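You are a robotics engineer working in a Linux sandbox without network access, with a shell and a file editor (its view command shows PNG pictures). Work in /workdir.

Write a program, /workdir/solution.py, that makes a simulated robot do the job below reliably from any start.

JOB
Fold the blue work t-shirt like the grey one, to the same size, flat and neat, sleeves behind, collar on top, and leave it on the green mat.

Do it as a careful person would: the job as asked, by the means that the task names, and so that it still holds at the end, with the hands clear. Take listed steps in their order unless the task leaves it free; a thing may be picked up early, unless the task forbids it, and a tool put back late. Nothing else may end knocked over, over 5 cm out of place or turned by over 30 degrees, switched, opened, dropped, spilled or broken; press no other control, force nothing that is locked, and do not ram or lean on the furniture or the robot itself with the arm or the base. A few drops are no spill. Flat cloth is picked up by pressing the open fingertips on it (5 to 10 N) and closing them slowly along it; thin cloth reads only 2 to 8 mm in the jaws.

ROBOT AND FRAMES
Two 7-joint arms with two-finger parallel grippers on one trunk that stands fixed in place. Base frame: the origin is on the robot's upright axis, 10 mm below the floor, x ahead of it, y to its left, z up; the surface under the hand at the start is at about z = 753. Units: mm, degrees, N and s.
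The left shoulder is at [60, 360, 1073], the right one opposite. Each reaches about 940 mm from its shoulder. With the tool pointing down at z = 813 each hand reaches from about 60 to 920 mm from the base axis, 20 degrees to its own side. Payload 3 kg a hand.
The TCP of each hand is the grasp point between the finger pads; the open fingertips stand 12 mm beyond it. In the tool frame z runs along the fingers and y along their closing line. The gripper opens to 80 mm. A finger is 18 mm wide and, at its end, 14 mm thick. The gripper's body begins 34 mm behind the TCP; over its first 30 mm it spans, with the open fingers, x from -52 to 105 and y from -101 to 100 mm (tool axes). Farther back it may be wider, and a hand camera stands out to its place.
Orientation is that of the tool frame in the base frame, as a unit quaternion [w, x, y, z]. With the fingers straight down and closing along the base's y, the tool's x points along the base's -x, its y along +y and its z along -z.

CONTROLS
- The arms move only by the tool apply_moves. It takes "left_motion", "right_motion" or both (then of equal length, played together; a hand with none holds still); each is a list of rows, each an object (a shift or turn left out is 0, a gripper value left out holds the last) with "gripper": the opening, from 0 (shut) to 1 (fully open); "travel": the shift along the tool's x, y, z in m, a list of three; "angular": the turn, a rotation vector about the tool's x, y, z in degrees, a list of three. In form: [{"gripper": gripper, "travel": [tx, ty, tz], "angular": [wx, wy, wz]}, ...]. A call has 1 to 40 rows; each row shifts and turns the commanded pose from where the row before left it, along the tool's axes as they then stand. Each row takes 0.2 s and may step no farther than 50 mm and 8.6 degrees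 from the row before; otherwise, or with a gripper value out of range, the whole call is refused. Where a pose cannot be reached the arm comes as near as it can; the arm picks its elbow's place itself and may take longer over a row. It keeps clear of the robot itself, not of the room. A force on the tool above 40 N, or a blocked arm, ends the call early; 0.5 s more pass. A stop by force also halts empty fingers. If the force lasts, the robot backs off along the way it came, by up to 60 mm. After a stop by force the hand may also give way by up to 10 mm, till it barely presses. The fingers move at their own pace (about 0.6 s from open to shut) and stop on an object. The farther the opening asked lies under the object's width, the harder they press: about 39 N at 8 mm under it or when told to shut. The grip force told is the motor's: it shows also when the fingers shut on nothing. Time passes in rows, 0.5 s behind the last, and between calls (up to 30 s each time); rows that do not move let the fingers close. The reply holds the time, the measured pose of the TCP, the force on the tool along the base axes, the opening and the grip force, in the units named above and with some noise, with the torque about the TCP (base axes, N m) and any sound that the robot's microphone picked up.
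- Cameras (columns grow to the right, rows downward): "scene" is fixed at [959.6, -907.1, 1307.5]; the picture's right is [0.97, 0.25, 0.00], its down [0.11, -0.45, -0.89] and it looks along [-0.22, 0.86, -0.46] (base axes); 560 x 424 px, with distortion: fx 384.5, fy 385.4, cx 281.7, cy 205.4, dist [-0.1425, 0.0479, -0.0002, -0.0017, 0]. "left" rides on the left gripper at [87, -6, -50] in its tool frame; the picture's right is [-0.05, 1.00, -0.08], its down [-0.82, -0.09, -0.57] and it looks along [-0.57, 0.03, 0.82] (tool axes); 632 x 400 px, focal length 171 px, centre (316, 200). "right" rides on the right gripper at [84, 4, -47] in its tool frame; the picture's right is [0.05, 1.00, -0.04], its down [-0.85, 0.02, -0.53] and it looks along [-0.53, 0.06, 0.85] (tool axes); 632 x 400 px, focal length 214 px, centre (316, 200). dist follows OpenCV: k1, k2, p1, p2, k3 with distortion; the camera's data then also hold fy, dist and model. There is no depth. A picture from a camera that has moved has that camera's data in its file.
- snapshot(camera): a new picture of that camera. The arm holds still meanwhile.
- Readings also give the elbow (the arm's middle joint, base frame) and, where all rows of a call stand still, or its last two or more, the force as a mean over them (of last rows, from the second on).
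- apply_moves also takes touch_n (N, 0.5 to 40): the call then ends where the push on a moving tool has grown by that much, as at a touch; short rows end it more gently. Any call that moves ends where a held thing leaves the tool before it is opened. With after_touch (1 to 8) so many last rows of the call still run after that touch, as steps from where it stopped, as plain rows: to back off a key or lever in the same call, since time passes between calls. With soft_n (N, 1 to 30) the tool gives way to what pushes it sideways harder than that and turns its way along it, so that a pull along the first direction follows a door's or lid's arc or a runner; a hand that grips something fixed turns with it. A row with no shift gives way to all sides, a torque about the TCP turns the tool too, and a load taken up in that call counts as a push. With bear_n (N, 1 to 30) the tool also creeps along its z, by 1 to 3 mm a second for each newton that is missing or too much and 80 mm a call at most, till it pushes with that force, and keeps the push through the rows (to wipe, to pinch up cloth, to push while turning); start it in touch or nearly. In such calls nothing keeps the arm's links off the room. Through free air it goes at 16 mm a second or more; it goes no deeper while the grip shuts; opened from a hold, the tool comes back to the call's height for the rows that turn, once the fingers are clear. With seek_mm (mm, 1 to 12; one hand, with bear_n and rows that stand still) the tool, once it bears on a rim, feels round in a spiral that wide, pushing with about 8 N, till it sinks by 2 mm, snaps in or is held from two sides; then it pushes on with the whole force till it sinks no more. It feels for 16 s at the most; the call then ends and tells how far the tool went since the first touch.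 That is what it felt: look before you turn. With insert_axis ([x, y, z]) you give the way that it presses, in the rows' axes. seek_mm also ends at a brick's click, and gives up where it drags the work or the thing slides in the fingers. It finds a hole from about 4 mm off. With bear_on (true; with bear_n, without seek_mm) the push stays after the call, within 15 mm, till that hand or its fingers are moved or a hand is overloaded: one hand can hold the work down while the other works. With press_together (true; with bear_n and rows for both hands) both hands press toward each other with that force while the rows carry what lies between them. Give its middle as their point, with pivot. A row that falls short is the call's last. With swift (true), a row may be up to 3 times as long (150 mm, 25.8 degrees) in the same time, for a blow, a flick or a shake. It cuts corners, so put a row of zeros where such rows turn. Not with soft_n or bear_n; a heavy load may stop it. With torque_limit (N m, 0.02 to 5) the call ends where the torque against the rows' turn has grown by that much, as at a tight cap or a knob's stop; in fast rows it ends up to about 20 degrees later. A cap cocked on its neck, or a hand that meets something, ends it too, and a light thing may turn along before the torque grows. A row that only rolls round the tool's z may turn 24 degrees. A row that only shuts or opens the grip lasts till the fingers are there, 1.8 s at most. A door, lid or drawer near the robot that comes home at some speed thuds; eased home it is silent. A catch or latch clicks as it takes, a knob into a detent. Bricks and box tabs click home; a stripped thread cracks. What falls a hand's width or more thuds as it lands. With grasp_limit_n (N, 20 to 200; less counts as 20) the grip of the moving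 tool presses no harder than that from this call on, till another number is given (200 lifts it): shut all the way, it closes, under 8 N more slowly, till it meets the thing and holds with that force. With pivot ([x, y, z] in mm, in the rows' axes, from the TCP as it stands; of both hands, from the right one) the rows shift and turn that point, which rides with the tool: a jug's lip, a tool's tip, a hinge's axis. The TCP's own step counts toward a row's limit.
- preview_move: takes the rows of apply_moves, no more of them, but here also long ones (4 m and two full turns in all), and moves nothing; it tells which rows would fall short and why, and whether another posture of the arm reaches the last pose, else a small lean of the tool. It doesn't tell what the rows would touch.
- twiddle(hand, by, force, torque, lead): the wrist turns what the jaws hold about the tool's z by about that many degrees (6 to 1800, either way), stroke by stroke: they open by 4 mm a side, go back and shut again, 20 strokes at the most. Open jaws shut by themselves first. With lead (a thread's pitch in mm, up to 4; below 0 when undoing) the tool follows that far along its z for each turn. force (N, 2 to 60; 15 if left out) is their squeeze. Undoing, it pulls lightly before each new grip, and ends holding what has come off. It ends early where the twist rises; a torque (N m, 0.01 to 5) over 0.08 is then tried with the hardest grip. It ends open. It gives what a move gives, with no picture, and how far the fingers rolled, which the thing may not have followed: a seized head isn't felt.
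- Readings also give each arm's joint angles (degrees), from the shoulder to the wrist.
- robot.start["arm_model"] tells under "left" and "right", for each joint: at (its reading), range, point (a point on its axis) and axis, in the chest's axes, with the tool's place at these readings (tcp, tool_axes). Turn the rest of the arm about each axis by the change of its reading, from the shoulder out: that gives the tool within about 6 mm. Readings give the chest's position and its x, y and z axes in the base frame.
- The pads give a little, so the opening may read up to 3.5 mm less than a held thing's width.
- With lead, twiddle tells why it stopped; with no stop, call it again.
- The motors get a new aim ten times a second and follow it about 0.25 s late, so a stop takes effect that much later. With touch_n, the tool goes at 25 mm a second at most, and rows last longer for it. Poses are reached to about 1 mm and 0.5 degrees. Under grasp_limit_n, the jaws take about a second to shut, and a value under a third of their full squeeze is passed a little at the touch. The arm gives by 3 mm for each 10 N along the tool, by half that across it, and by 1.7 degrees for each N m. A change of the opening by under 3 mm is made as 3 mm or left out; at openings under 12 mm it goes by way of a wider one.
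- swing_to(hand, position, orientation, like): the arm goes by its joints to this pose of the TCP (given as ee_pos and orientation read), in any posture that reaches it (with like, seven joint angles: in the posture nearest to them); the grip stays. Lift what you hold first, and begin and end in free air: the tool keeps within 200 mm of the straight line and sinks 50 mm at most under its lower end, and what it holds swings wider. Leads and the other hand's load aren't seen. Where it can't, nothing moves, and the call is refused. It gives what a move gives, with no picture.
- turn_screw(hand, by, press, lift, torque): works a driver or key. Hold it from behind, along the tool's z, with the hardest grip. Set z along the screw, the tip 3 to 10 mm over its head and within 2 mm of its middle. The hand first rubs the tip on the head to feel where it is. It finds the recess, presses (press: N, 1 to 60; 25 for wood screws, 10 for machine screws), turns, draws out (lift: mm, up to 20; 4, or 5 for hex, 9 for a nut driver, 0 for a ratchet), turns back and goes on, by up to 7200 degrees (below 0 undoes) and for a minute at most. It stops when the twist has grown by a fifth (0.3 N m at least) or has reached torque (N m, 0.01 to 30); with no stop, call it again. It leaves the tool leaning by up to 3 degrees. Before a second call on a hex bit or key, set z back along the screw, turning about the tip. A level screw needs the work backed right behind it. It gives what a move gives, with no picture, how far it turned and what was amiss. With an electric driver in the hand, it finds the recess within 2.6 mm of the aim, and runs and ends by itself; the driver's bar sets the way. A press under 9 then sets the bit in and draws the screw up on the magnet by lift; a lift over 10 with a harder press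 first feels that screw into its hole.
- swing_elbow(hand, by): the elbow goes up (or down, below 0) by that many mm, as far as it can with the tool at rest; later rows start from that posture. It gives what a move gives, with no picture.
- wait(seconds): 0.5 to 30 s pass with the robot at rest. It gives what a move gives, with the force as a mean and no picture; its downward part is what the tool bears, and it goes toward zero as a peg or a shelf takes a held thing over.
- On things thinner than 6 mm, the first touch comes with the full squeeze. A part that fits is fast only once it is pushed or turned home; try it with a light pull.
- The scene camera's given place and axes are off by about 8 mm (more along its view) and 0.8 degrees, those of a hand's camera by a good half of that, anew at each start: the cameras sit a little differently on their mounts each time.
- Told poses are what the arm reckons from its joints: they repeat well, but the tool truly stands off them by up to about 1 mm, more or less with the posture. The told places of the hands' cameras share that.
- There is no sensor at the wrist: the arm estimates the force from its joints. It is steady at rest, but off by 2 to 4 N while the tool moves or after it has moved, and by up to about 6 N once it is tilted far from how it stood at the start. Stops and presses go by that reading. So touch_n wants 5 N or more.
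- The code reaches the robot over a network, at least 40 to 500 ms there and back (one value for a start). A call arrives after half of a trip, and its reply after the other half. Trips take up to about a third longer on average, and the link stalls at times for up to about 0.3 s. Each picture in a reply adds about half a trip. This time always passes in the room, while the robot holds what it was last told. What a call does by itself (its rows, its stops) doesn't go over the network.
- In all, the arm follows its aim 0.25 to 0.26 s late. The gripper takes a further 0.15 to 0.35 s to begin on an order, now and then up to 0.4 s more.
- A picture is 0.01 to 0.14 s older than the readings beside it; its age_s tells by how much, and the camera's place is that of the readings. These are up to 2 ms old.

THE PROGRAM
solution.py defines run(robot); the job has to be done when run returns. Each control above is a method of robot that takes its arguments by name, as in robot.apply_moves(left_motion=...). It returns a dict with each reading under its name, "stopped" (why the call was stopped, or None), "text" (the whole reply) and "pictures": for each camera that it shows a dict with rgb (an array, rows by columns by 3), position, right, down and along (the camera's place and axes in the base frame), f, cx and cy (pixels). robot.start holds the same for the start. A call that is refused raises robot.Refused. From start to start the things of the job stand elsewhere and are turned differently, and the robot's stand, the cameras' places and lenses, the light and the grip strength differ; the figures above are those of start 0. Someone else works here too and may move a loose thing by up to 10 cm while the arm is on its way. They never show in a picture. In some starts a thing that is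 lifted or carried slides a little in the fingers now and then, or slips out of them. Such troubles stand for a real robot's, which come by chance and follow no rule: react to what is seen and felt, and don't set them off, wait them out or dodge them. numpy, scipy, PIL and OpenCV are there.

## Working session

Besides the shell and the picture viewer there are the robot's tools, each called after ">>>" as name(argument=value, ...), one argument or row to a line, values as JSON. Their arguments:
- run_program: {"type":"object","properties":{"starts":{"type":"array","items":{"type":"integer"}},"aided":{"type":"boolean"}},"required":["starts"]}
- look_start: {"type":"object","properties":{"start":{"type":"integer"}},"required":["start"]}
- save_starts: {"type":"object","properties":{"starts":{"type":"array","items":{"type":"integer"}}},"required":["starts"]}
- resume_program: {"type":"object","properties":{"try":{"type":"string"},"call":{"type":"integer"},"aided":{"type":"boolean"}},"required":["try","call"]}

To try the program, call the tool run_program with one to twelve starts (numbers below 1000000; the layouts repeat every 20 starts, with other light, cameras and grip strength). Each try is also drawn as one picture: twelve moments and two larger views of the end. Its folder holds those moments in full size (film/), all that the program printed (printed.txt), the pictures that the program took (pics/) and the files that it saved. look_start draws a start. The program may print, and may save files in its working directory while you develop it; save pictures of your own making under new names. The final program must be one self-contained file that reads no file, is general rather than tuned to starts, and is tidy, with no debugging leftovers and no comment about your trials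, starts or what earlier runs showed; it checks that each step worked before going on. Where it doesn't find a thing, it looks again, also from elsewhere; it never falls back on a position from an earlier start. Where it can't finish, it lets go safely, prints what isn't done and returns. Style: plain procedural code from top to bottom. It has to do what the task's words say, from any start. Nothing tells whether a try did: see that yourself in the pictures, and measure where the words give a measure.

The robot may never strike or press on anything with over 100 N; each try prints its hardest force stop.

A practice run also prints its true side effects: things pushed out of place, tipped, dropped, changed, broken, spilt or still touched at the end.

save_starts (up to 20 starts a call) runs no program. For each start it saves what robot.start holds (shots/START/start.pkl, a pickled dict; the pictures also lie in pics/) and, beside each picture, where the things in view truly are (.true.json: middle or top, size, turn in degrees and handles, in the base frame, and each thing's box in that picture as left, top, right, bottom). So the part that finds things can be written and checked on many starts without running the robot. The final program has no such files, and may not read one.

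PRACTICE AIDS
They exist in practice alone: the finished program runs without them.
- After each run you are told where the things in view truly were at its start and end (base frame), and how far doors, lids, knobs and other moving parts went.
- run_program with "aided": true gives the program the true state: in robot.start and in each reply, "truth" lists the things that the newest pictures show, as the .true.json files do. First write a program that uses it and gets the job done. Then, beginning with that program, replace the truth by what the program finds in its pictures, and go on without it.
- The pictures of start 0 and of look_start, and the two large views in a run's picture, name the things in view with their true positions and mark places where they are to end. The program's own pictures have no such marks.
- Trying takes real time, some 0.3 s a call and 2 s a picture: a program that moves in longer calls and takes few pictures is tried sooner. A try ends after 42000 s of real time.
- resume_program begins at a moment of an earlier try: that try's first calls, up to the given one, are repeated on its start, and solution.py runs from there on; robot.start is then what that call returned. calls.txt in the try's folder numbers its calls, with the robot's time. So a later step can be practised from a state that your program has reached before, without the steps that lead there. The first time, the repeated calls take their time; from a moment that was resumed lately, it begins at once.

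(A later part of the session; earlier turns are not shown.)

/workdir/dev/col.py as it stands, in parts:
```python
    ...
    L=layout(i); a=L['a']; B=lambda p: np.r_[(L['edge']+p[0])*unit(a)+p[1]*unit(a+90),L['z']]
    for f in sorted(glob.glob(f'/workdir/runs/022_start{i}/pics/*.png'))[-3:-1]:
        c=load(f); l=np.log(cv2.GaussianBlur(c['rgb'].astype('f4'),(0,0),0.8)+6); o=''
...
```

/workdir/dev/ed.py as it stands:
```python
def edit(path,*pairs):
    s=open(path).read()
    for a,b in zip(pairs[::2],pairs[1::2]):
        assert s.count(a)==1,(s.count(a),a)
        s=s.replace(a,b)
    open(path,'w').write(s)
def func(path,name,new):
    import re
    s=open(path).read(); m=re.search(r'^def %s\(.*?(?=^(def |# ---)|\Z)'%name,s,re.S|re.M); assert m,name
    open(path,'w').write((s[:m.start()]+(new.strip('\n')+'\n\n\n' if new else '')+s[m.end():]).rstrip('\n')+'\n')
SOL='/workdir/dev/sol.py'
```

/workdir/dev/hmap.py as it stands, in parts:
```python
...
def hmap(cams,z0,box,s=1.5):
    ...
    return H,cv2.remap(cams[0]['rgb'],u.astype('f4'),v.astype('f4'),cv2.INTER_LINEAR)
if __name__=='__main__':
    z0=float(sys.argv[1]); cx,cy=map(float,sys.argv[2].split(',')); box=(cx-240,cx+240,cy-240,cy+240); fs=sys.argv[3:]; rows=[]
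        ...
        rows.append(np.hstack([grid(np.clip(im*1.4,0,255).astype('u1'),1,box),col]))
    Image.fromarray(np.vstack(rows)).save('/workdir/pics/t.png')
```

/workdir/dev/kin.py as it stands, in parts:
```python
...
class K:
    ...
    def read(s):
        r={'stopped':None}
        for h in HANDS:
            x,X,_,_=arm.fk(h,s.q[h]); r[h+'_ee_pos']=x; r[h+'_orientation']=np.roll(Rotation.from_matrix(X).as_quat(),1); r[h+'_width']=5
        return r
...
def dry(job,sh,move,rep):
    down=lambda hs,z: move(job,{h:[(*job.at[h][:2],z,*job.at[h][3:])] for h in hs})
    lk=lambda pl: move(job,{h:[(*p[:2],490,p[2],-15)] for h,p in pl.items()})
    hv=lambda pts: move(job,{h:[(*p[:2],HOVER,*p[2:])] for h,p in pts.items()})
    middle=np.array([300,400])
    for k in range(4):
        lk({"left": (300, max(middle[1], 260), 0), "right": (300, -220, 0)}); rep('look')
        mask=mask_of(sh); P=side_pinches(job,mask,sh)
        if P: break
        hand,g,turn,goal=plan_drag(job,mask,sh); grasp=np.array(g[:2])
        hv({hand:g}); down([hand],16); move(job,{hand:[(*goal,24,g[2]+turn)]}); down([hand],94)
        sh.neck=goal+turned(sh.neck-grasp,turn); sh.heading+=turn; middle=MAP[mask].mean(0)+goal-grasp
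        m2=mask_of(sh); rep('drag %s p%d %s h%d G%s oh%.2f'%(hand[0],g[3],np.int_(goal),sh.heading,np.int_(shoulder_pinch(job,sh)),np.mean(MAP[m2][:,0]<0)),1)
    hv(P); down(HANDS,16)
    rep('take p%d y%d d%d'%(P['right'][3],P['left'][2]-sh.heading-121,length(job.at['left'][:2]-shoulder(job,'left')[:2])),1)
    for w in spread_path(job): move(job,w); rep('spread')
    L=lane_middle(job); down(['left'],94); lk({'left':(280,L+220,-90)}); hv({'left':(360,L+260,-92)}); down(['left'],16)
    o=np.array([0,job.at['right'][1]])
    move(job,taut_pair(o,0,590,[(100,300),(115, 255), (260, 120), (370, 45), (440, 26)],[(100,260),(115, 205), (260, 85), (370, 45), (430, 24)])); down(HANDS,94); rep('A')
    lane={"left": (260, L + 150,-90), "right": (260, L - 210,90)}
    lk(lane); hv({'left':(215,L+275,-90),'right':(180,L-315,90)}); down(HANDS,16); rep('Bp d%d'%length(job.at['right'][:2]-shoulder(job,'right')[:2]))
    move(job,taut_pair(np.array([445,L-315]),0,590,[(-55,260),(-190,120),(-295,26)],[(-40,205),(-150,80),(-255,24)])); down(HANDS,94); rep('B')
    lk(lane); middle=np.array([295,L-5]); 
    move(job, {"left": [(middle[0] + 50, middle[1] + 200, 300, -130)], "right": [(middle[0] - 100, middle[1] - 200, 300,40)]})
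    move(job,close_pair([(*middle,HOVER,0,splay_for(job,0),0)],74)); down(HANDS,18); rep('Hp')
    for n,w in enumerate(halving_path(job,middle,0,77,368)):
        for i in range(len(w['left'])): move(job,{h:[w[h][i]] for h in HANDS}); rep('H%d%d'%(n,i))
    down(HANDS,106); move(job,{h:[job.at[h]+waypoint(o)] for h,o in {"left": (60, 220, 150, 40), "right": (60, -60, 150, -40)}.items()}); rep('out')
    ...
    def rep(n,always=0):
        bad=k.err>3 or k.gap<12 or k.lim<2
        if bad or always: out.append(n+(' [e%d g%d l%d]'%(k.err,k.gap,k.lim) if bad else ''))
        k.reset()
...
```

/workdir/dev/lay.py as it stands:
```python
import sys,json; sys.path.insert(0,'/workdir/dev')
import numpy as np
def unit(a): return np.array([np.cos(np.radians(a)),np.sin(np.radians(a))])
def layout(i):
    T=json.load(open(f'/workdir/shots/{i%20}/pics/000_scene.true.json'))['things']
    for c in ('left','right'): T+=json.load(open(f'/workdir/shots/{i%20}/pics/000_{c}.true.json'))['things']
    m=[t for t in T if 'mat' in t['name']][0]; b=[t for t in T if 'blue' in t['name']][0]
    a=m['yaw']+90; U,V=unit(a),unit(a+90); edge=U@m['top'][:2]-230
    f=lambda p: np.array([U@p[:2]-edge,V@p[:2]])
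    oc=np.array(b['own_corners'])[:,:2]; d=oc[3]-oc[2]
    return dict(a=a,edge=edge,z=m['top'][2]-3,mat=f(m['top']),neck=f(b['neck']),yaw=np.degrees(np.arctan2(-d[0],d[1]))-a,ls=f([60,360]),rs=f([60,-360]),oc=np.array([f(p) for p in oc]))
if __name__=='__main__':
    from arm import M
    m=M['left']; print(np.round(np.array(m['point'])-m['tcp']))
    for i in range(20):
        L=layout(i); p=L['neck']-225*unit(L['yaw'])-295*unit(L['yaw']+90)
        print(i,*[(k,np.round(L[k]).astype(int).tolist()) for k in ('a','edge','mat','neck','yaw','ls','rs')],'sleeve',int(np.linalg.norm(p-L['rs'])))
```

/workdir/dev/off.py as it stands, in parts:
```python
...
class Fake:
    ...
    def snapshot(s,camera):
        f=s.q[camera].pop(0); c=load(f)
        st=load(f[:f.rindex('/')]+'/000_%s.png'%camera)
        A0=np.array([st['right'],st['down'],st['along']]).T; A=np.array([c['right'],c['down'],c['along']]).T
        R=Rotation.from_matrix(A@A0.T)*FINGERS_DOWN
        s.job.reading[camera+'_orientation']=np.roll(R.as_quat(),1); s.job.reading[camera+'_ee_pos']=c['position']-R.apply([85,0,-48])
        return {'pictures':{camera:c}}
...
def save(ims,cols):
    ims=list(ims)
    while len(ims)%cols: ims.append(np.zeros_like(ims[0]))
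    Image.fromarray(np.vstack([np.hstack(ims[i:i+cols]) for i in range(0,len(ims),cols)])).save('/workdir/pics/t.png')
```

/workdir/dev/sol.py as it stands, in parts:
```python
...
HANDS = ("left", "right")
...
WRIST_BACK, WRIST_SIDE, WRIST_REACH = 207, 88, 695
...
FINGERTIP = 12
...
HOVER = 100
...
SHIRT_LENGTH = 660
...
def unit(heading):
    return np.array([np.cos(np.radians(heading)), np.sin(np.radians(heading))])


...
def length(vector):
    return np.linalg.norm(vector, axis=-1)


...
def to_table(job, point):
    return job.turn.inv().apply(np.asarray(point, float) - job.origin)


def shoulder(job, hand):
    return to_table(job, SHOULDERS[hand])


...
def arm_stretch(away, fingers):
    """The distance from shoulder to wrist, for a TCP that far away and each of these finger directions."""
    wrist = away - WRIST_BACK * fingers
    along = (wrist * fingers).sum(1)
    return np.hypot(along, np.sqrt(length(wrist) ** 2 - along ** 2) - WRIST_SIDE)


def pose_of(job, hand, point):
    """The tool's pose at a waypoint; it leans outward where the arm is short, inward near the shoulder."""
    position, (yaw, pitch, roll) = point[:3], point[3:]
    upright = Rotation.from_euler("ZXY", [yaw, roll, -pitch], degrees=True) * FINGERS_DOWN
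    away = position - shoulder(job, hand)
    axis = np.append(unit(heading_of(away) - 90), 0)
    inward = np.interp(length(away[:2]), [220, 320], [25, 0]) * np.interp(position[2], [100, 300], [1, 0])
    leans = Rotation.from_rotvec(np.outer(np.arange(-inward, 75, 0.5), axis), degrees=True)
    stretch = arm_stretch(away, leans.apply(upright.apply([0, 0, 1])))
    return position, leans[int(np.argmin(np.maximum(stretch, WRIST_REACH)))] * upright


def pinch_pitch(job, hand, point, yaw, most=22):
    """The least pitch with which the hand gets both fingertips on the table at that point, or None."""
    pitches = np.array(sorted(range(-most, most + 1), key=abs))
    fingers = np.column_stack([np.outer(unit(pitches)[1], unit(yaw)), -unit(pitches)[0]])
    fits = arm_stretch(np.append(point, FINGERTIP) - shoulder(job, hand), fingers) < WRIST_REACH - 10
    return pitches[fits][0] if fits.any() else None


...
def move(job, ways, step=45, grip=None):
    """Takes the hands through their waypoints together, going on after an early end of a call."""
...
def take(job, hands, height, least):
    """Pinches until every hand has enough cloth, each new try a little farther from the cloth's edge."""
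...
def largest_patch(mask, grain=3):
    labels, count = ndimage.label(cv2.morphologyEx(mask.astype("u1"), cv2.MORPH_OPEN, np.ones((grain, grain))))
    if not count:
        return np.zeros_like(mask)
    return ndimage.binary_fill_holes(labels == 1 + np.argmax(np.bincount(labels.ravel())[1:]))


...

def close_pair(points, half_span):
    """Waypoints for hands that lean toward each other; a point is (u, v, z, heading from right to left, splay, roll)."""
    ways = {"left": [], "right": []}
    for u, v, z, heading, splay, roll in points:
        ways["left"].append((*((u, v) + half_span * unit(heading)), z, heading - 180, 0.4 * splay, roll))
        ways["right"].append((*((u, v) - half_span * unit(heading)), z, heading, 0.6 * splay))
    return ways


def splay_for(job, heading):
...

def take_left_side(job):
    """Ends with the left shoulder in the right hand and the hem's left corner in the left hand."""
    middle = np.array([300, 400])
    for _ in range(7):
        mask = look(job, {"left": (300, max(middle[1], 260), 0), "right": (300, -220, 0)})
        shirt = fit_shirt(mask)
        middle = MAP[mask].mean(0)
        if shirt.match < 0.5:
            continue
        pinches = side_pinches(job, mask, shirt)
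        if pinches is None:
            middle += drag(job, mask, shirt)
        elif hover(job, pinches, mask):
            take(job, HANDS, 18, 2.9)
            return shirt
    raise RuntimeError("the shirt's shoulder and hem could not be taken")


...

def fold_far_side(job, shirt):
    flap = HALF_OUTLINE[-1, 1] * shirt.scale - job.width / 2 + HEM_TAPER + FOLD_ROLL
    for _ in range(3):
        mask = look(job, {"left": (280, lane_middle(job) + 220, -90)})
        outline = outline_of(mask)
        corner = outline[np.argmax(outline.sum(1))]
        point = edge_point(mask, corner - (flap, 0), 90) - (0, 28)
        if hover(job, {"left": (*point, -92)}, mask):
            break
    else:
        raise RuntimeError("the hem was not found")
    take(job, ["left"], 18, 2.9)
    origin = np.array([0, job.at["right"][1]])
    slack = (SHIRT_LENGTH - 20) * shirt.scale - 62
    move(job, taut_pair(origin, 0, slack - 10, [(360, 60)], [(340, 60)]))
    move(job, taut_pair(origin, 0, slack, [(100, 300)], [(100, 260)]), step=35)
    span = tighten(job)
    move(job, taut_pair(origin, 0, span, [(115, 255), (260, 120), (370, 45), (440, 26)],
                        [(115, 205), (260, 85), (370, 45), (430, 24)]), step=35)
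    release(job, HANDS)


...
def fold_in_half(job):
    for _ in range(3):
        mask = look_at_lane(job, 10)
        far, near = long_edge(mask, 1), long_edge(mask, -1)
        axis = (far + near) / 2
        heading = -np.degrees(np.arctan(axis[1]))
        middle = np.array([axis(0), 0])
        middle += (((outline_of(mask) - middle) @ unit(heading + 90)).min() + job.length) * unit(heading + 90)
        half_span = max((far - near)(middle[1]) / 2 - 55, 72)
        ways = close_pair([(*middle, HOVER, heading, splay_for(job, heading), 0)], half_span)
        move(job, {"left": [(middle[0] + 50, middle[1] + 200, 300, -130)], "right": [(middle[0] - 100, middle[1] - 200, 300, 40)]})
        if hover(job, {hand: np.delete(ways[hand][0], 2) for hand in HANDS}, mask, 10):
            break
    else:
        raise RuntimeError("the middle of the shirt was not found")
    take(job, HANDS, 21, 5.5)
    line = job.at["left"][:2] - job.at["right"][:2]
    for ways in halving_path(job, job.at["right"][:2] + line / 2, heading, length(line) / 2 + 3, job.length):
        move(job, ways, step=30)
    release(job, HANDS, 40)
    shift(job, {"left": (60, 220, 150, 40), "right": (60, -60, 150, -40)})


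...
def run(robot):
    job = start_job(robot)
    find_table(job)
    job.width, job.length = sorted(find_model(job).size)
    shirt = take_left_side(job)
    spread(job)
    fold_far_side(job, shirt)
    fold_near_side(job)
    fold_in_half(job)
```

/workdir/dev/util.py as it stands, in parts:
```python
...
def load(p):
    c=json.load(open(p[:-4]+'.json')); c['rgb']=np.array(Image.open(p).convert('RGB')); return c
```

```bash
cd /workdir/dev && python3 lay.py; python3 kin.py
```

```text
[[-562.   44.  -18.]
 [-562.   44.  -18.]
 [-552.   43.  297.]
 [-469.   37.  295.]
 [ -88.    7.  207.]
 [ -88.    7.  207.]
 [   0.    0.  100.]]
0 ('a', 10) ('edge', 353) ('mat', [230, -313]) ('neck', [582, 320]) ('yaw', 0) ('ls', [-232, 344]) ('rs', [-357, -365]) sleeve 813
1 ('a', -6) ('edge', 297) ('mat', [230, -220]) ('neck', [517, 420]) ('yaw', 0) ('ls', [-275, 364]) ('rs', [-200, -352]) sleeve 684
2 ('a', 3) ('edge', 274) ('mat', [230, -296]) ('neck', [604, 307]) ('yaw', -6) ('ls', [-195, 356]) ('rs', [-233, -363]) sleeve 707
3 ('a', 13) ('edge', 326) ('mat', [230, -355]) ('neck', [534, 312]) ('yaw', -1) ('ls', [-187, 337]) ('rs', [-349, -364]) sleeve 758
4 ('a', 0) ('edge', 245) ('mat', [230, -225]) ('neck', [588, 493]) ('yaw', 11) ('ls', [-185, 360]) ('rs', [-185, -360]) sleeve 801
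5 ('a', 15) ('edge', 327) ('mat', [230, -222]) ('neck', [559, 384]) ('yaw', -2) ('ls', [-175, 332]) ('rs', [-362, -363]) sleeve 825
6 ('a', 9) ('edge', 287) ('mat', [230, -319]) ('neck', [576, 348]) ('yaw', 5) ('ls', [-172, 346]) ('rs', [-285, -365]) sleeve 773
7 ('a', 6) ('edge', 250) ('mat', [230, -327]) ('neck', [602, 294]) ('yaw', -6) ('ls', [-153, 352]) ('rs', [-228, -364]) sleeve 694
8 ('a', 1) ('edge', 242) ('mat', [230, -198]) ('neck', [522, 420]) ('yaw', 2) ('ls', [-175, 359]) ('rs', [-188, -361]) sleeve 687
9 ('a', 7) ('edge', 300) ('mat', [230, -353]) ('neck', [545, 290]) ('yaw', -2) ('ls', [-196, 350]) ('rs', [-284, -365]) sleeve 697
10 ('a', 3) ('edge', 375) ('mat', [230, -270]) ('neck', [574, 386]) ('yaw', 6) ('ls', [-296, 356]) ('rs', [-334, -363]) sleeve 833
11 ('a', -6) ('edge', 294) ('mat', [230, -343]) ('neck', [530, 339]) ('yaw', 0) ('ls', [-272, 364]) ('rs', [-196, -352]) sleeve 638
12 ('a', -1) ('edge', 238) ('mat', [230, -380]) ('neck', [557, 267]) ('yaw', -4) ('ls', [-184, 361]) ('rs', [-171, -359]) sleeve 594
13 ('a', 0) ('edge', 344) ('mat', [230, -372]) ('neck', [544, 321]) ('yaw', 4) ('ls', [-284, 360]) ('rs', [-284, -360]) sleeve 726
14 ('a', 1) ('edge', 248) ('mat', [230, -202]) ('neck', [605, 445]) ('yaw', -2) ('ls', [-181, 359]) ('rs', [-194, -361]) sleeve 766
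15 ('a', 8) ('edge', 264) ('mat', [230, -211]) ('neck', [558, 462]) ('yaw', 1) ('ls', [-155, 348]) ('rs', [-255, -365]) sleeve 793
16 ('a', 9) ('edge', 353) ('mat', [230, -375]) ('neck', [555, 253]) ('yaw', -5) ('ls', [-237, 346]) ('rs', [-350, -365]) sleeve 738
17 ('a', 14) ('edge', 311) ('mat', [230, -258]) ('neck', [583, 411]) ('yaw', 6) ('ls', [-165, 335]) ('rs', [-339, -364]) sleeve 860
18 ('a', -1) ('edge', 326) ('mat', [230, -242]) ('neck', [565, 398]) ('yaw', 2) ('ls', [-273, 361]) ('rs', [-260, -359]) sleeve 760
19 ('a', -11) ('edge', 281) ('mat', [230, -382]) ('neck', [548, 273]) ('yaw', -2) ('ls', [-291, 365]) ('rs', [-154, -342]) sleeve 570
0 drag l p0 [  40 -333] h-32 G[405 -77] oh0.05; drag r p0 [  40 -393] h-28 G[ 387 -113] oh0.08; take p-10 y1 d389 [e0 g244 l1]
1 drag r p0 [ 120 -260] h-20 G[420  69] oh0.02; take p0 y2 d395; out [e0 g65 l1]
2 drag r p0 [ 100 -335] h-29 G[448 -57] oh0.01; take p0 y1 d401
3 drag r p5 [ 120 -515] h-19 G[ 416 -181] oh0.02; take p-9 y-25 d386 [e1 g226 l0]
4 drag r p20 [ 100 -245] h-28 G[445  37] oh0.01; take p0 y3 d373; out [e0 g63 l0]
5 drag l p0 [  40 -361] h-28 G[385 -79] oh0.08; take p-20 y1 d318 [e0 g228 l0]
6 drag r p11 [ 100 -438] h-25 G[ 431 -140] oh0.02; take p0 y-9 d375 [e0 g239 l0]
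7 drag r p0 [ 100 -327] h-29 G[450 -50] oh0.01; take p0 y2 d361 [e0 g244 l0]
8 drag r p0 [ 120 -258] h-20 G[423  68] oh0.01; take p0 y2 d301 [e0 g237 l0]; out [e0 g63 l0]
9 drag r p0 [ 100 -413] h-23 G[ 418 -101] oh0.02; take p0 y-8 d364 [e1 g237 l0]
10 drag l p0 [  40 -290] h-32 G[403 -32] oh0.06; drag r p0 [  40 -330] h-29 G[392 -56] oh0.07; take p-15 y2 d447; Hp [e0 g-1 l30]; H00 [e0 g2 l31]
11 drag r p0 [ 120 -263] h-22 G[433  54] oh0.01; take p0 y0 d416; out [e0 g50 l1]
12 drag r p0 [ 140 -279] h-23 G[460  30] oh0.00; take p0 y0 d362; out [e0 g55 l1]
13 drag r p0 [ 100 -412] h-23 G[ 420 -102] oh0.02; take p0 y-5 d453; Hp [e0 g4 l26]; H00 [e0 g8 l33]
14 drag r p7 [ 100 -262] h-28 G[443  21] oh0.01; take p0 y2 d368; out [e0 g64 l0]
15 drag r p18 [ 100 -350] h-23 G[417 -37] oh0.03; take p0 y0 d300 [e4 g238 l0]
16 drag r p0 [  80 -474] h-24 G[ 407 -171] oh0.04; take p-8 y-12 d424
17 drag l p0 [  40 -358] h-31 G[397 -92] oh0.06; take p-13 y2 d335 [e0 g244 l0]
18 drag r p6 [ 100 -362] h-24 G[425 -57] oh0.02; take p0 y0 d436; Hp [e0 g8 l22]
19 drag r p0 [ 140 -222] h-24 G[462  86] oh0.00; take p0 y0 d473; Hp [e0 g11 l6]; H05 [e16 g73 l28]; H10 [e15 g135 l27]; out [e0 g55 l1]
```

```bash
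cd /workdir/dev && python3 - <<'E'
from ed import *
func(SOL,'pinch_pitch','''
def pinch_pitch(job, hand, point, yaw, wanted=0, most=22):
    """The pitch nearest to the wanted one with which the hand gets both fingertips on the table there, or None."""
    pitches = np.array(sorted(range(-most, most + 1), key=lambda pitch: abs(pitch - wanted)))
    fingers = np.column_stack([np.outer(unit(pitches)[1], unit(yaw)), -unit(pitches)[0]])
    fits = arm_stretch(np.append(point, FINGERTIP) - shoulder(job, hand), fingers) < WRIST_REACH - 10
    return pitches[fits][0] if fits.any() else None
''')
func(SOL,'close_pair','''
def close_pair(points, half_span):
    """Waypoints for hands that face each other; a point is (u, v, z, heading from right to left, pitches, left roll)."""
    ways = {"left": [], "right": []}
    for u, v, z, heading, pitches, roll in points:
        ways["left"].append((*((u, v) + half_span * unit(heading)), z, heading - 180, pitches[0], roll))
        ways["right"].append((*((u, v) - half_span * unit(heading)), z, heading, pitches[1]))
    return ways
''')
func(SOL,'splay_for','''
def splay_for(job, far_pinch, heading):
    """The pitches of the left and right hand that keep the wrists apart when they pinch close together."""
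    splay = np.clip(21 - 0.8 * (heading + job.turn.as_rotvec(degrees=True)[2]), 19, 30)
    left = pinch_pitch(job, "left", far_pinch, heading - 180, 0.4 * splay)
    if left is None:
        raise RuntimeError("the shirt lies out of reach")
    return left, splay - left
''')
func(SOL,'halving_path','''
def halving_path(job, middle, heading, half_span, splay, drop):
    """From the pinch on the strip up, round and down on the mat, with the collar trailing at the back."""
    u, v = middle
    too_far = np.interp(length(job.mat.middle - shoulder(job, "left")[:2]), [780, 900], [0, 1])
    front, side = job.mat.middle + (18 - drop / 2, 0) + too_far * np.array([-15, 45])
    back = front + drop - 5
    lift = [(u, v, 32, heading, splay, 0), (u, v - 30, 140, heading, splay, 15), (u, v - 90, 260, heading + 8, splay, 35),
            (u, v - 130, drop - 15, heading + 22, splay, 42), (u, (v + side - 130) / 2, drop + 35, 50, (4, 6), 30),
            (back, side, drop + 35, 90, (3, 5), 20)]
    lay = [(back, side, drop, 90, (3, 5), 20), (front + 175, side, 195, 90, (3, 5), 0), (front, side, 36, 90, (3, 5), 0)]
    return close_pair(lift, half_span), close_pair(lay, half_span)
''')
edit(SOL,'''        ways = close_pair([(*middle, HOVER, heading, splay_for(job, heading), 0)], half_span)
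''','''        splay = splay_for(job, middle + half_span * unit(heading), heading)
        ways = close_pair([(*middle, HOVER, heading, splay, 0)], half_span)
''','length(line) / 2 + 3, job.length)','length(line) / 2 + 3, splay, job.length)')
edit('kin.py','''    move(job,close_pair([(*middle,HOVER,0,splay_for(job,0),0)],74)); down(HANDS,18); rep('Hp')
    for n,w in enumerate(halving_path(job,middle,0,77,368)):''','''    sp=splay_for(job,middle+(74,0),0); move(job,close_pair([(*middle,HOVER,0,sp,0)],74)); down(HANDS,18); rep('Hp %d %d g%d'%(*sp,getattr(job.robot,'gap',0)),1)
    for n,w in enumerate(halving_path(job,middle,0,77,sp,356)):''')
E
python3 kin.py | sed 's/drag.*take[^;]*;//'
```

```text
0  Hp 8 11 g17
1  Hp 10 15 g15; out [e0 g65 l1]
2  Hp 8 11 g21
3  Hp 8 11 g25
4  Hp 8 13 g26; out [e0 g63 l0]
5  Hp 8 11 g27
6  Hp 8 11 g25
7  Hp 8 11 g25
8  Hp 8 12 g25; out [e0 g64 l0]
9  Hp 8 11 g22
10  Hp 0 19 g9 [e0 g9 l33]
11  Hp 10 15 g16; out [e0 g50 l1]
12  Hp 9 12 g26; out [e0 g54 l1]
13  Hp 6 15 g8 [e0 g8 l26]
14  Hp 8 12 g24; out [e0 g65 l0]
15  Hp 8 11 g27
16  Hp 8 11 g16
17  Hp 8 11 g28
18  Hp 9 12 g10 [e0 g10 l22]
19  Hp 12 17 g13; out [e0 g59 l0]
```

```bash
cd /workdir/dev && python3 - <<'E'
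from ed import *
edit(SOL,'''    splay = np.clip(21 - 0.8 * (heading + job.turn.as_rotvec(degrees=True)[2]), 19, 30)
''','''    splay = np.clip(21 - 0.7 * (heading + job.turn.as_rotvec(degrees=True)[2]), 19, 28)
    splay += np.interp(length(far_pinch - shoulder(job, "left")[:2]), [680, 760], [0, 6])
''')
E
python3 kin.py | sed 's/drag.*take[^;]*;//'
cat > mk.py <<'E'
"""writes solution.py = sol + logging wrapper; argv[1] = optional file with a resume body"""
import sys
s=open('/workdir/dev/sol.py').read()
s+='''

# ======== dev wrapper
import pickle, time as _time, traceback
_LOG=[]; _J=[None]; _N=[0]
def _w(*a):
    with open('log.txt','a') as f: print(*a,file=f)
def _tr(r):
    job=_J[0]
    for x in r.get('truth') or []:
        if 'blue' in x['name'] and job is not None:
            T=lambda p: np.int_(np.round(to_table(job,p))).tolist()
            return 'TRUTH corners %s neck %s top %d'%([T(p) for p in x['own_corners']],T(x['neck']),x['top_z']-job.origin[2])
    return ''
class _Robot:
    def __init__(s,r): s.r=r; s.start=r.start; s.Refused=r.Refused
    def __getattr__(s,name):
        def call(**k):
            r=getattr(s.r,name)(**k); _N[0]+=1; job=_J[0]
            if name=='snapshot': _w('  %d snap'%_N[0],k['camera'],_tr(r))
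            else:
                hs=[h for h in HANDS if h+'_motion' in k] or HANDS
                _w('  %d t=%.1f'%(_N[0],r.get('t',0)),*['%s%s F%s w%.1f'%(h[0],np.int_(np.round(to_table(job,r[h+'_ee_pos']))).tolist(),np.int_(np.round(job.turn.inv().apply(r[h+'_wrist_force']))).tolist(),r[h+'_width']) for h in hs if h+'_ee_pos' in r],
                   *[l[:200] for l in r['text'].split('\\n') if not l.startswith(('left_','right_','chest','t:','stops so')) and 'joints allow' not in l and 'as was asked' not in l])
            return r
        return call
def _state(job): return {k:v for k,v in vars(job).items() if k not in ('robot','reading')}
def _wrap(name):
    f=globals()[name]
    def g(job,*a,**k):
        _w(name,'from call',_N[0]); pickle.dump(_state(job),open('state_%03d.pkl'%_N[0],'wb'))
        out=f(job,*a,**k)
        if name in ('hover','tighten','pinch','find_model','drag'): _w(' ->',name,out,{h:job.at[h].round().tolist() for h in HANDS} if name=='hover' else '',{h:np.round(p).tolist() for h,p in a[0].items()} if name=='hover' else '')
        return out
    globals()[name]=g
for _n in 'find_model drag take_left_side spread fold_far_side fold_near_side fold_in_half hover tighten pinch pat_flat'.split():
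    if _n in globals(): _wrap(_n)
_fit=fit_shirt
def fit_shirt(m):
    sh=_fit(m); _w(' fit',sh.neck.round(),'%.1f %.3f %.2f'%(sh.heading,sh.scale,sh.match)); return sh
_start=start_job
def start_job(robot):
    _J[0]=_start(robot); return _J[0]
def _survey(job,c):
    _w('survey from call',_N[0]); pickle.dump((_state(job),c),open('survey_%03d.pkl'%_N[0],'wb'))
    for d in ((0,0),(-70,0),(0,-80),(70,0),(0,80)):
        move(job,{'right':[(c[0]+40+d[0],c[1]+d[1],300,0,-25)]},grip=80)
        r=job.robot.snapshot(camera='right')
    print(_tr(r))
_run=run
def run(robot):
    t=_time.time()
    try: _run(_Robot(robot))
    except Exception: print(traceback.format_exc()[-400:])
    job=_J[0]
    if not job.holding:
        move(job,{'left':[(250,400,400)]}); _survey(job,job.mat.middle)
    print('%d s real'%(_time.time()-t))
'''
if sys.argv[1:]:
    import pickle,base64
    s+='''
def _resume(robot):
    import base64
    job=SimpleNamespace(robot=robot,reading=robot.start,**pickle.loads(base64.b64decode(%r))); _J[0]=job
    return job
'''%base64.b64encode(open(sys.argv[1],'rb').read())
    s+='def _run(robot):\n    job=_resume(robot)\n'+''.join('    '+l+'\n' for l in sys.stdin.read().split('\n'))
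open('/workdir/solution.py','w').write(s)
E
python3 - <<'E'
from ed import *
edit(SOL,'''            take(job, HANDS, 18, 2.9)
            return shirt
''','''            job.scale = shirt.scale
            return take(job, HANDS, 18, 2.9)
''','def fold_far_side(job, shirt):','def fold_far_side(job):','HALF_OUTLINE[-1, 1] * shirt.scale','HALF_OUTLINE[-1, 1] * job.scale','(SHIRT_LENGTH - 20) * shirt.scale','(SHIRT_LENGTH - 20) * job.scale','    shirt = take_left_side(job)','    take_left_side(job)','    fold_far_side(job, shirt)','    fold_far_side(job)')
E
python3 mk.py; python3 -c "
import sys; sys.path.insert(0,'/workdir'); import solution"
```

```text
0  Hp 9 13 g23
1  Hp 11 17 g19; out [e0 g65 l1]
2  Hp 8 11 g21
3  Hp 8 11 g27
4  Hp 8 13 g26; out [e0 g63 l0]
5  Hp 8 11 g28
6  Hp 8 11 g25
7  Hp 8 11 g25
8  Hp 8 12 g26; out [e0 g64 l0]
9  Hp 8 11 g23
10  Hp 0 25 g23
11  Hp 11 17 g21; out [e0 g50 l1]
12  Hp 9 12 g26; out [e0 g54 l1]
13  Hp 6 19 g20
14  Hp 8 12 g25; out [e0 g65 l0]
15  Hp 8 11 g27
16  Hp 9 13 g23
17  Hp 8 11 g28
18  Hp 10 15 g17
19  Hp 12 19 g17; out [e0 g59 l0]
```

>>> run_program(
  starts=[1,8,10,17],
  aided=true,
)

```text
start 1: the program ran to its end; ended at 203 s after 97 calls; force stops 1, the hardest at 40 N; side effects: none; picture: runs/024_start1/film.png
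truly, at the start (base frame, mm): green mat top [501.0, -274.0, 750.0], turned -96.0 degrees; blue work t-shirt middle [604.0, 376.0, 751.0], its own corners (two of the hem, then the upper outer ends) [[496.0, 698.0, 749.0], [713.0, 258.0, 755.0], [686.0, -14.0, 748.0], [760.0, 706.0, 748.0]], the middle of its top edge [853.0, 333.0, 749.0], 75% lying open
truly, at the end (base frame, mm): green mat top [501.0, -274.0, 750.0], turned -96.0 degrees; blue work t-shirt middle [485.0, -256.0, 766.0], its own corners (two of the hem, then the upper outer ends) [[564.0, -141.0, 771.0], [609.0, -411.0, 763.0], [566.0, -300.0, 761.0], [607.0, -252.0, 760.0]], the middle of its top edge [661.0, -289.0, 752.0], 31% lying open
TRUTH corners [[271, -84, 23], [343, -348, 15], [289, -242, 13], [325, -190, 12]] neck [383, -221, 4] top 60
1631 s real

start 8: the program ran to its end; ended at 296 s after 153 calls; force stops 2, the hardest at 50 N; side effects: none; picture: runs/024_start8/film.png
truly, at the start (base frame, mm): green mat top [475.0, -190.0, 740.0], turned -89.0 degrees; blue work t-shirt middle [503.0, 440.0, 740.0], its own corners (two of the hem, then the upper outer ends) [[350.0, 742.0, 739.0], [628.0, 339.0, 745.0], [641.0, 66.0, 738.0], [609.0, 789.0, 738.0]], the middle of its top edge [756.0, 433.0, 738.0], 75% lying open
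truly, at the end (base frame, mm): green mat top [475.0, -190.0, 740.0], turned -89.0 degrees; blue work t-shirt middle [460.0, -182.0, 758.0], its own corners (two of the hem, then the upper outer ends) [[526.0, -46.0, 741.0], [565.0, -348.0, 743.0], [601.0, -237.0, 747.0], [560.0, -148.0, 748.0]], the middle of its top edge [619.0, -150.0, 754.0], 31% lying open
TRUTH corners [[275, -59, 4], [306, -362, 6], [345, -252, 10], [306, -162, 11]] neck [365, -165, 17] top 53
2995 s real

start 10: the program ran to its end; ended at 241 s after 104 calls; force stops 0; side effects: none; picture: runs/024_start10/film.png
truly, at the start (base frame, mm): green mat top [618.0, -238.0, 735.0], turned -87.0 degrees; blue work t-shirt middle [674.0, 413.0, 735.0], its own corners (two of the hem, then the upper outer ends) [[489.0, 697.0, 734.0], [810.0, 326.0, 740.0], [852.0, 57.0, 733.0], [742.0, 773.0, 733.0]], the middle of its top edge [927.0, 435.0, 733.0], 75% lying open
truly, at the end (base frame, mm): green mat top [618.0, -238.0, 735.0], turned -87.0 degrees; blue work t-shirt middle [591.0, -235.0, 751.0], its own corners (two of the hem, then the upper outer ends) [[685.0, -137.0, 748.0], [652.0, -358.0, 736.0], [682.0, -253.0, 757.0], [698.0, -226.0, 754.0]], the middle of its top edge [763.0, -250.0, 736.0], 29% lying open
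TRUTH corners [[296, -176, 16], [250, -395, 4], [286, -292, 25], [304, -266, 22]] neck [367, -294, 4] top 51
1907 s real

start 17: the program ran to its end; ended at 190 s after 103 calls; force stops 0; side effects: none; picture: runs/024_start17/film.png
truly, at the start (base frame, mm): green mat top [587.0, -120.0, 734.0], turned -76.0 degrees; blue work t-shirt middle [524.0, 547.0, 735.0], its own corners (two of the hem, then the upper outer ends) [[289.0, 791.0, 733.0], [673.0, 487.0, 739.0], [765.0, 230.0, 732.0], [523.0, 912.0, 732.0]], the middle of its top edge [768.0, 615.0, 733.0], 75% lying open
truly, at the end (base frame, mm): green mat top [587.0, -120.0, 734.0], turned -76.0 degrees; blue work t-shirt middle [569.0, -127.0, 750.0], its own corners (two of the hem, then the upper outer ends) [[652.0, -10.0, 736.0], [725.0, -228.0, 760.0], [637.0, -135.0, 742.0], [683.0, -66.0, 738.0]], the middle of its top edge [738.0, -100.0, 736.0], 29% lying open
TRUTH corners [[323, -171, 4], [340, -400, 28], [278, -288, 10], [340, -233, 6]] neck [384, -279, 4] top 48
1599 s real
```

```bash
cd /workdir && cat > dev/res.py <<'E'
"""height maps of the surveys in the given runs (table frame)"""
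import sys,glob,pickle; sys.path.insert(0,'/workdir/dev')
from util import *
from hmap import hmap
import sol
def cams_of(run,st):
    out=[]
    for f in sorted(glob.glob(run+'/pics/*.png')):
        if 'scene' in f or '/000_' in f: continue
        c=load(f); c['position']=st['turn'].inv().apply(np.array(c['position'])-st['origin'])
        for k in ('right','down','along'): c[k]=st['turn'].inv().apply(c[k])
        c['file']=f; out.append(c)
    return out
def panel(run,cams,c):
    box=(c[0]-240,c[0]+240,c[1]-240,c[1]+240)
    H,im=hmap(cams,0,box)
    l=np.log(cv2.GaussianBlur(im.astype('f4'),(0,0),0.8)+6); b=l@[-1,-1,2]; m=sol.largest_patch(b>np.percentile(b,85)-0.4)
    cnt=max(cv2.findContours(m.astype('u1'),0,1)[0],key=len); _,size,a=cv2.minAreaRect(cnt); size=np.sort(size)*1.5+1.5
    txt='%s %dx%d fill %.2f h50 %d h95 %d'%(run.split('/')[-1],*size,m.sum()*2.25/size.prod(),*np.percentile(H[m],[50,95])); print(txt)
    col=cv2.applyColorMap(np.clip(H*4*m,0,255).astype('u1'),cv2.COLORMAP_JET)[...,::-1]
    im=np.clip(im*(75/im[m].mean()),0,255).astype('u1')
    col=cv2.resize(col,None,fx=1.25,fy=1.25); im=cv2.resize(im,None,fx=1.25,fy=1.25)
    for a in range(20,390,25):
        for b in range(20,390,25):
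            if m[int(a/1.25),int(b/1.25)]: cv2.putText(col,'%d'%H[int(a/1.25),int(b/1.25)],(b-7,a+4),0,0.33,(0,0,0))
    cv2.putText(im,txt,(3,14),0,0.45,(255,0,0))
    return np.vstack([im,col])
if __name__=='__main__':
    P=[]
    for run in sys.argv[1:]:
        ss=sorted(glob.glob(run+'/survey_*.pkl'))
        if not ss: continue
        st,c=pickle.load(open(ss[-1],'rb')); cams=cams_of(run,st)
        snaps=[int(l.split()[0]) for l in open(run+'/log.txt') if ' snap ' in l]
        for s in ss:
            n=int(s[-7:-4]); k=sum(x<=n for x in snaps)
            P.append(panel(run,cams[k:k+5],pickle.load(open(s,'rb'))[1]))
    n=min(len(P),4 if len(P)!=5 and len(P)<9 else 5)
    while len(P)%n: P.append(0*P[0])
    Image.fromarray(np.vstack([np.hstack(P[i:i+n]) for i in range(0,len(P),n)])).save('/workdir/pics/t.png')
E
python3 dev/res.py runs/024_*; cat runs/024_start1/log.txt | cut -c1-220
```

```text
024_start1 339x364 fill 0.82 h50 18 h95 48
024_start10 331x362 fill 0.82 h50 24 h95 48
024_start17 325x371 fill 0.79 h50 34 h95 54
024_start8 344x363 fill 0.79 h50 32 h95 50
  1 t=2.5 l[560, 400, 550] F[2, -1, 1] w80.0 r[519, -250, 550] F[-1, -2, 0] w80.0
  2 t=3.5 r[521, -250, 555] F[1, -1, -1] w80.0
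  3 snap right TRUTH corners [[496, 698, 4], [713, 258, 10], [686, -14, 3], [760, 706, 3]] neck [853, 333, 4] top 20
  4 t=7.3 r[550, -276, 55] F[-1, 0, -1] w60.0
  5 t=10.9 r[551, -276, 18] F[0, 0, 0] w60.0 stopped in row 14 (right hand): the force on the tool passed its limit at 40 N (the readings are from after the stop); the commanded pose is now the measured one
  6 t=12.7 r[552, -275, 18] F[-1, 0, 7] w60.0
  7 t=16.0 r[543, -196, 550] F[0, -1, -1] w80.0
  8 snap right TRUTH corners [[424, 744, 1], [684, 328, 7], [684, 55, 0], [685, 779, 0]] neck [815, 417, 1] top 17
find_model from call 8
  9 t=18.4 r[353, -258, 429] F[0, 0, -1] w80.0
  10 snap right TRUTH corners [[120, 744, 1], [380, 328, 7], [380, 55, 0], [381, 779, 0]] neck [511, 417, 1] top 17
 -> find_model namespace(middle=array([ 647.12902832, -337.29187012]), heading=-2.7263107299804688, size=array([359.21432495, 283.01495361]), fill=np.float64(0.9272594389558483))  
take_left_side from call 10
  11 t=21.0 l[300, 400, 490] F[0, 0, 0] w80.0 r[300, -220, 490] F[-1, -1, 0] w80.0
  12 snap left TRUTH corners [[120, 744, 1], [380, 328, 7], [380, 55, 0], [381, 779, 0]] neck [511, 417, 1] top 17
  13 snap right TRUTH corners [[120, 744, 1], [380, 328, 7], [380, 55, 0], [381, 779, 0]] neck [511, 417, 1] top 17
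 fit [503. 412.] 0.4 0.982 0.97
drag from call 13
hover from call 13
  14 t=25.6 r[305, 129, 102] F[-1, 0, 0] w60.0
  15 snap right TRUTH corners [[120, 744, 1], [380, 328, 7], [380, 55, 0], [381, 779, 0]] neck [511, 417, 1] top 17
 -> hover True {'left': [300.0, 400.0, 490.0, 0.0, -15.0, 0.0], 'right': [302.0, 128.0, 100.0, -30.0, 0.0, 0.0]} {'right': [304.0, 128.0, -30.0, 0.0]}
pinch from call 15
  16 t=27.6 r[302, 127, 17] F[-1, 1, -1] w60.0
  17 t=29.2 r[303, 128, 14] F[-1, -2, 8] w60.0
  18 t=37.0 r[303, 129, 14] F[0, 1, 8] w8.7
 -> pinch []  
  19 t=40.8 r[119, -259, 20] F[0, 0, 4] w5.5
  20 t=43.2 r[119, -259, 20] F[-1, 0, 0] w44.4
  21 t=44.6 r[119, -257, 91] F[1, -1, -1] w44.7
 -> drag [-183.69230602 -384.5859383 ]  
  22 t=47.6 l[299, 260, 491] F[0, 1, 2] w80.0 r[298, -218, 491] F[-1, 0, -1] w44.7
  23 snap left TRUTH corners [[197, 369, 2], [255, -119, 9], [183, -281, 4], [441, 291, 0]] neck [402, -88, 4] top 38
  24 snap right TRUTH corners [[197, 369, 2], [255, -119, 9], [183, -281, 4], [441, 291, 0]] neck [402, -88, 4] top 38
 fit [420. -66.] -21.2 0.920 0.65
hover from call 24
  25 t=54.1 l[148, 327, 100] F[0, 0, 1] w60.0 r[430, 66, 100] F[0, 1, 0] w59.7
  26 snap left TRUTH corners [[197, 369, 2], [255, -119, 9], [183, -281, 4], [441, 291, 0]] neck [402, -88, 4] top 38
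  27 snap right TRUTH corners [[197, 369, 2], [255, -119, 9], [183, -281, 4], [441, 291, 0]] neck [402, -88, 4] top 38
 -> hover True {'left': [144.0, 320.0, 100.0, 99.0, 0.0, 0.0], 'right': [422.0, 64.0, 100.0, 159.0, 0.0, 0.0]} {'left': [150.0, 326.0, 99.0], 'right': [430.0, 66.0, 159.0, 0.0]}
pinch from call 27
  28 t=56.7 l[144, 320, 18] F[0, 0, 2] w60.0 r[422, 64, 17] F[-1, 0, 0] w59.7
  29 t=58.3 l[144, 320, 16] F[0, 0, 6] w60.0 r[422, 64, 14] F[-2, -1, 8] w59.7
  30 t=67.0 l[145, 320, 15] F[-1, -1, 8] w9.0 r[422, 64, 14] F[-3, -2, 9] w8.1
 -> pinch []  
spread from call 30
  31 t=72.8 l[-18, 307, 597] F[1, -5, 0] w4.6 r[-20, -271, 515] F[-1, 7, 1] w4.9
  32 t=78.4 l[480, 307, 27] F[0, -6, 2] w4.9 r[375, -271, 27] F[1, 7, -1] w4.9
  33 t=80.5 l[481, 307, 25] F[0, 0, 1] w44.7
  34 t=82.0 l[480, 310, 92] F[0, 0, -1] w44.7
fold_far_side from call 34
  35 t=85.2 l[281, 266, 490] F[0, -1, 0] w44.7
  36 snap left TRUTH corners [[476, 189, 27], [54, 275, 17], [-28, -152, -82], [251, -131, 3]] neck [250, -302, 4] top 33
hover from call 36
  37 t=88.9 l[388, 243, 100] F[1, 1, 0] w59.7
  38 snap left TRUTH corners [[476, 189, 27], [54, 275, 17], [-28, -152, -82], [251, -131, 3]] neck [250, -302, 4] top 33
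 -> hover True {'left': [383.0, 244.0, 100.0, -92.0, 0.0, 0.0], 'right': [375.0, -270.0, 26.0, 90.0, 0.0, 0.0]} {'left': [389.0, 242.0, -92.0]}
pinch from call 38
  39 t=91.0 l[383, 244, 19] F[2, 0, 2] w59.4
  40 t=92.6 l[383, 244, 17] F[-2, 0, 8] w59.7
  41 t=97.3 l[383, 244, 17] F[-2, 0, 8] w7.5
 -> pinch []  
  42 t=98.6 l[339, 246, 56] F[1, 1, 0] w7.5 r[360, -270, 60] F[0, 0, 1] w4.9
  43 t=102.4 l[102, 255, 260] F[1, 0, -1] w7.5 r[102, -273, 300] F[0, 1, -1] w4.9
tighten from call 43
  44 t=103.5 l[100, 260, 260] F[0, -1, -1] w7.5
  45 t=104.5 l[100, 265, 259] F[0, -1, -1] w7.5
  46 t=105.6 l[100, 271, 258] F[1, -4, 0] w7.5
 -> tighten 542.9573963820474  
  47 t=110.2 l[430, 272, 24] F[-1, 0, 3] w7.5 r[440, -269, 27] F[-1, 1, -1] w4.9
  48 t=112.6 l[429, 271, 23] F[-2, 0, 2] w35.4 r[440, -269, 26] F[0, 0, 0] w36.0
  49 t=114.1 l[429, 272, 94] F[0, 0, 0] w35.4 r[439, -271, 96] F[-1, 0, -2] w36.0
fold_near_side from call 49
  50 t=117.0 l[259, 193, 489] F[1, 0, -2] w35.4 r[259, -167, 490] F[0, 0, -1] w36.0
  51 snap left TRUTH corners [[345, 189, 1], [119, 278, 18], [-27, -154, -24], [257, -223, 6]] neck [311, -302, 4] top 29
  52 snap right TRUTH corners [[345, 189, 1], [119, 278, 18], [-27, -154, -24], [257, -223, 6]] neck [311, -302, 4] top 29
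hover from call 52
  53 t=121.0 l[184, 294, 101] F[0, 1, 1] w59.4 r[171, -254, 100] F[1, -1, 0] w60.0
  54 snap left TRUTH corners [[345, 189, 1], [119, 278, 18], [-27, -154, -24], [257, -223, 6]] neck [311, -302, 4] top 29
  55 snap right TRUTH corners [[345, 189, 1], [119, 278, 18], [-27, -154, -24], [257, -223, 6]] neck [311, -302, 4] top 29
 -> hover True {'left': [186.0, 292.0, 100.0, -87.0, 0.0, 0.0], 'right': [175.0, -253.0, 100.0, 93.0, 0.0, 0.0]} {'left': [186.0, 292.0, -87.0], 'right': [173.0, -253.0, 93.0]}
pinch from call 55
  56 t=123.7 l[186, 292, 18] F[1, 1, 2] w59.4 r[175, -253, 21] F[-2, 0, -1] w60.0
  57 t=125.3 l[186, 292, 17] F[-2, 1, 7] w59.4 r[175, -254, 17] F[-7, -2, 18] w60.0
  58 t=127.0 l[186, 292, 17] F[-2, 0, 8] w59.4 r[175, -253, 17] F[0, -1, 3] w60.0
  59 t=128.6 l[186, 292, 17] F[-1, -2, 8] w59.4 r[175, -254, 17] F[-10, -2, 31] w60.0
  60 t=130.3 l[187, 292, 16] F[-1, -1, 9] w59.4 r[175, -253, 17] F[0, -1, 3] w60.0
  61 t=133.9 l[187, 292, 17] F[0, -1, 2] w18.3 r[175, -253, 18] F[0, 1, 1] w15.9 stopped in row 3 (right hand): the held thing left the tool; the commanded pose is now the measured one
  62 t=135.5 l[187, 292, 17] F[1, -2, 8] w7.0 r[175, -253, 17] F[-1, 1, 7] w2.9
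 -> pinch []  
  63 t=138.6 l[376, 299, 204] F[-1, 0, 0] w6.7 r[387, -244, 260] F[-1, 1, 0] w2.9
tighten from call 63
  64 t=139.6 l[375, 306, 208] F[0, -2, -1] w6.7
  65 t=140.6 l[376, 312, 207] F[-1, -2, 2] w6.7
  66 t=141.7 l[375, 315, 207] F[0, -1, -1] w6.7
  67 t=142.7 l[375, 321, 207] F[-1, -2, 0] w6.7
  68 t=143.8 l[375, 326, 204] F[0, -2, -1] w6.7
 -> tighten 571.1335183733372  
  69 t=147.2 l[157, 317, 25] F[2, -2, 5] w7.0 r[144, -256, 26] F[0, 2, 0] w2.9
  70 t=149.1 l[157, 316, 24] F[0, 0, 1] w35.7 r[144, -256, 26] F[-2, 0, -1] w36.0
  71 t=150.5 l[157, 317, 93] F[1, 1, 1] w35.7 r[145, -254, 95] F[-1, 0, 0] w36.0
fold_in_half from call 71
  72 t=153.6 l[259, 194, 490] F[0, 0, 0] w35.7 r[259, -166, 491] F[0, -1, -1] w36.0
  73 snap left TRUTH corners [[323, 188, 1], [171, 299, 1], [321, -150, 8], [257, -224, 3]] neck [274, -290, 4] top 39
  74 snap right TRUTH corners [[323, 188, 1], [171, 299, 1], [321, -150, 8], [257, -224, 3]] neck [274, -290, 4] top 39
  75 t=157.1 l[323, 249, 301] F[0, 1, 0] w35.7 r[173, -152, 300] F[0, -1, -1] w36.0
hover from call 75
  76 t=160.1 l[350, 50, 100] F[2, -1, 0] w59.7 r[193, 47, 101] F[0, 1, 1] w60.0
  77 snap left TRUTH corners [[323, 188, 1], [171, 299, 1], [321, -150, 8], [257, -224, 3]] neck [274, -290, 4] top 39
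  78 snap right TRUTH corners [[323, 188, 1], [171, 299, 1], [321, -150, 8], [257, -224, 3]] neck [274, -290, 4] top 39
 -> hover True {'left': [342.0, 51.0, 100.0, -179.0, 10.0, 0.0], 'right': [188.0, 47.0, 100.0, 1.0, 16.0, 0.0]} {'left': [350.0, 49.0, -179.0, 10.0, 0.0], 'right': [194.0, 47.0, 1.0, 16.0]}
pinch from call 78
  79 t=162.7 l[342, 51, 21] F[1, -1, 1] w59.7 r[188, 47, 21] F[0, 2, 1] w60.0
  80 t=164.3 l[342, 51, 18] F[-1, -1, 7] w60.0 r[189, 47, 19] F[-4, 1, 9] w60.0
  81 t=168.6 l[342, 51, 18] F[-2, 0, 7] w7.8 r[190, 47, 18] F[1, 0, 8] w7.0
 -> pinch []  
  82 t=174.8 l[416, -136, 390] F[-2, -2, -1] w6.7 r[419, -295, 392] F[-1, 1, 0] w6.7
  83 t=180.1 l[64, -138, 38] F[2, -4, 2] w6.4 r[65, -300, 34] F[3, 2, 1] w6.7
  84 t=182.8 l[63, -137, 37] F[1, 0, 1] w40.6 r[65, -301, 34] F[0, 0, -1] w39.7
  85 t=184.3 l[62, -137, 105] F[0, -1, -1] w40.6 r[64, -297, 105] F[0, 0, 0] w39.7
  86 t=186.5 l[122, 83, 257] F[0, 0, 0] w40.6 r[122, -357, 256] F[-1, -1, -2] w39.7
  87 t=189.9 l[250, 399, 400] F[0, 1, -1] w40.6
survey from call 87
  88 t=192.3 r[264, -216, 301] F[-1, -1, 0] w79.8
  89 snap right TRUTH corners [[271, -84, 23], [343, -348, 15], [289, -242, 13], [325, -190, 12]] neck [383, -221, 4] top 60
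  90 t=194.0 r[194, -218, 299] F[0, 0, 0] w79.8
  91 snap right TRUTH corners [[271, -84, 23], [343, -348, 15], [289, -242, 13], [325, -190, 12]] neck [383, -221, 4] top 60
  92 t=196.7 r[264, -296, 300] F[0, -1, 0] w79.8
  93 snap right TRUTH corners [[271, -84, 23], [343, -348, 15], [289, -242, 13], [325, -190, 12]] neck [383, -221, 4] top 60
  94 t=199.4 r[335, -220, 300] F[1, 0, -2] w79.8
  95 snap right TRUTH corners [[271, -84, 23], [343, -348, 15], [289, -242, 13], [325, -190, 12]] neck [383, -221, 4] top 60
  96 t=202.1 r[264, -136, 300] F[0, -1, 0] w79.8
  97 snap right TRUTH corners [[271, -84, 23], [343, -348, 15], [289, -242, 13], [325, -190, 12]] neck [383, -221, 4] top 60
```

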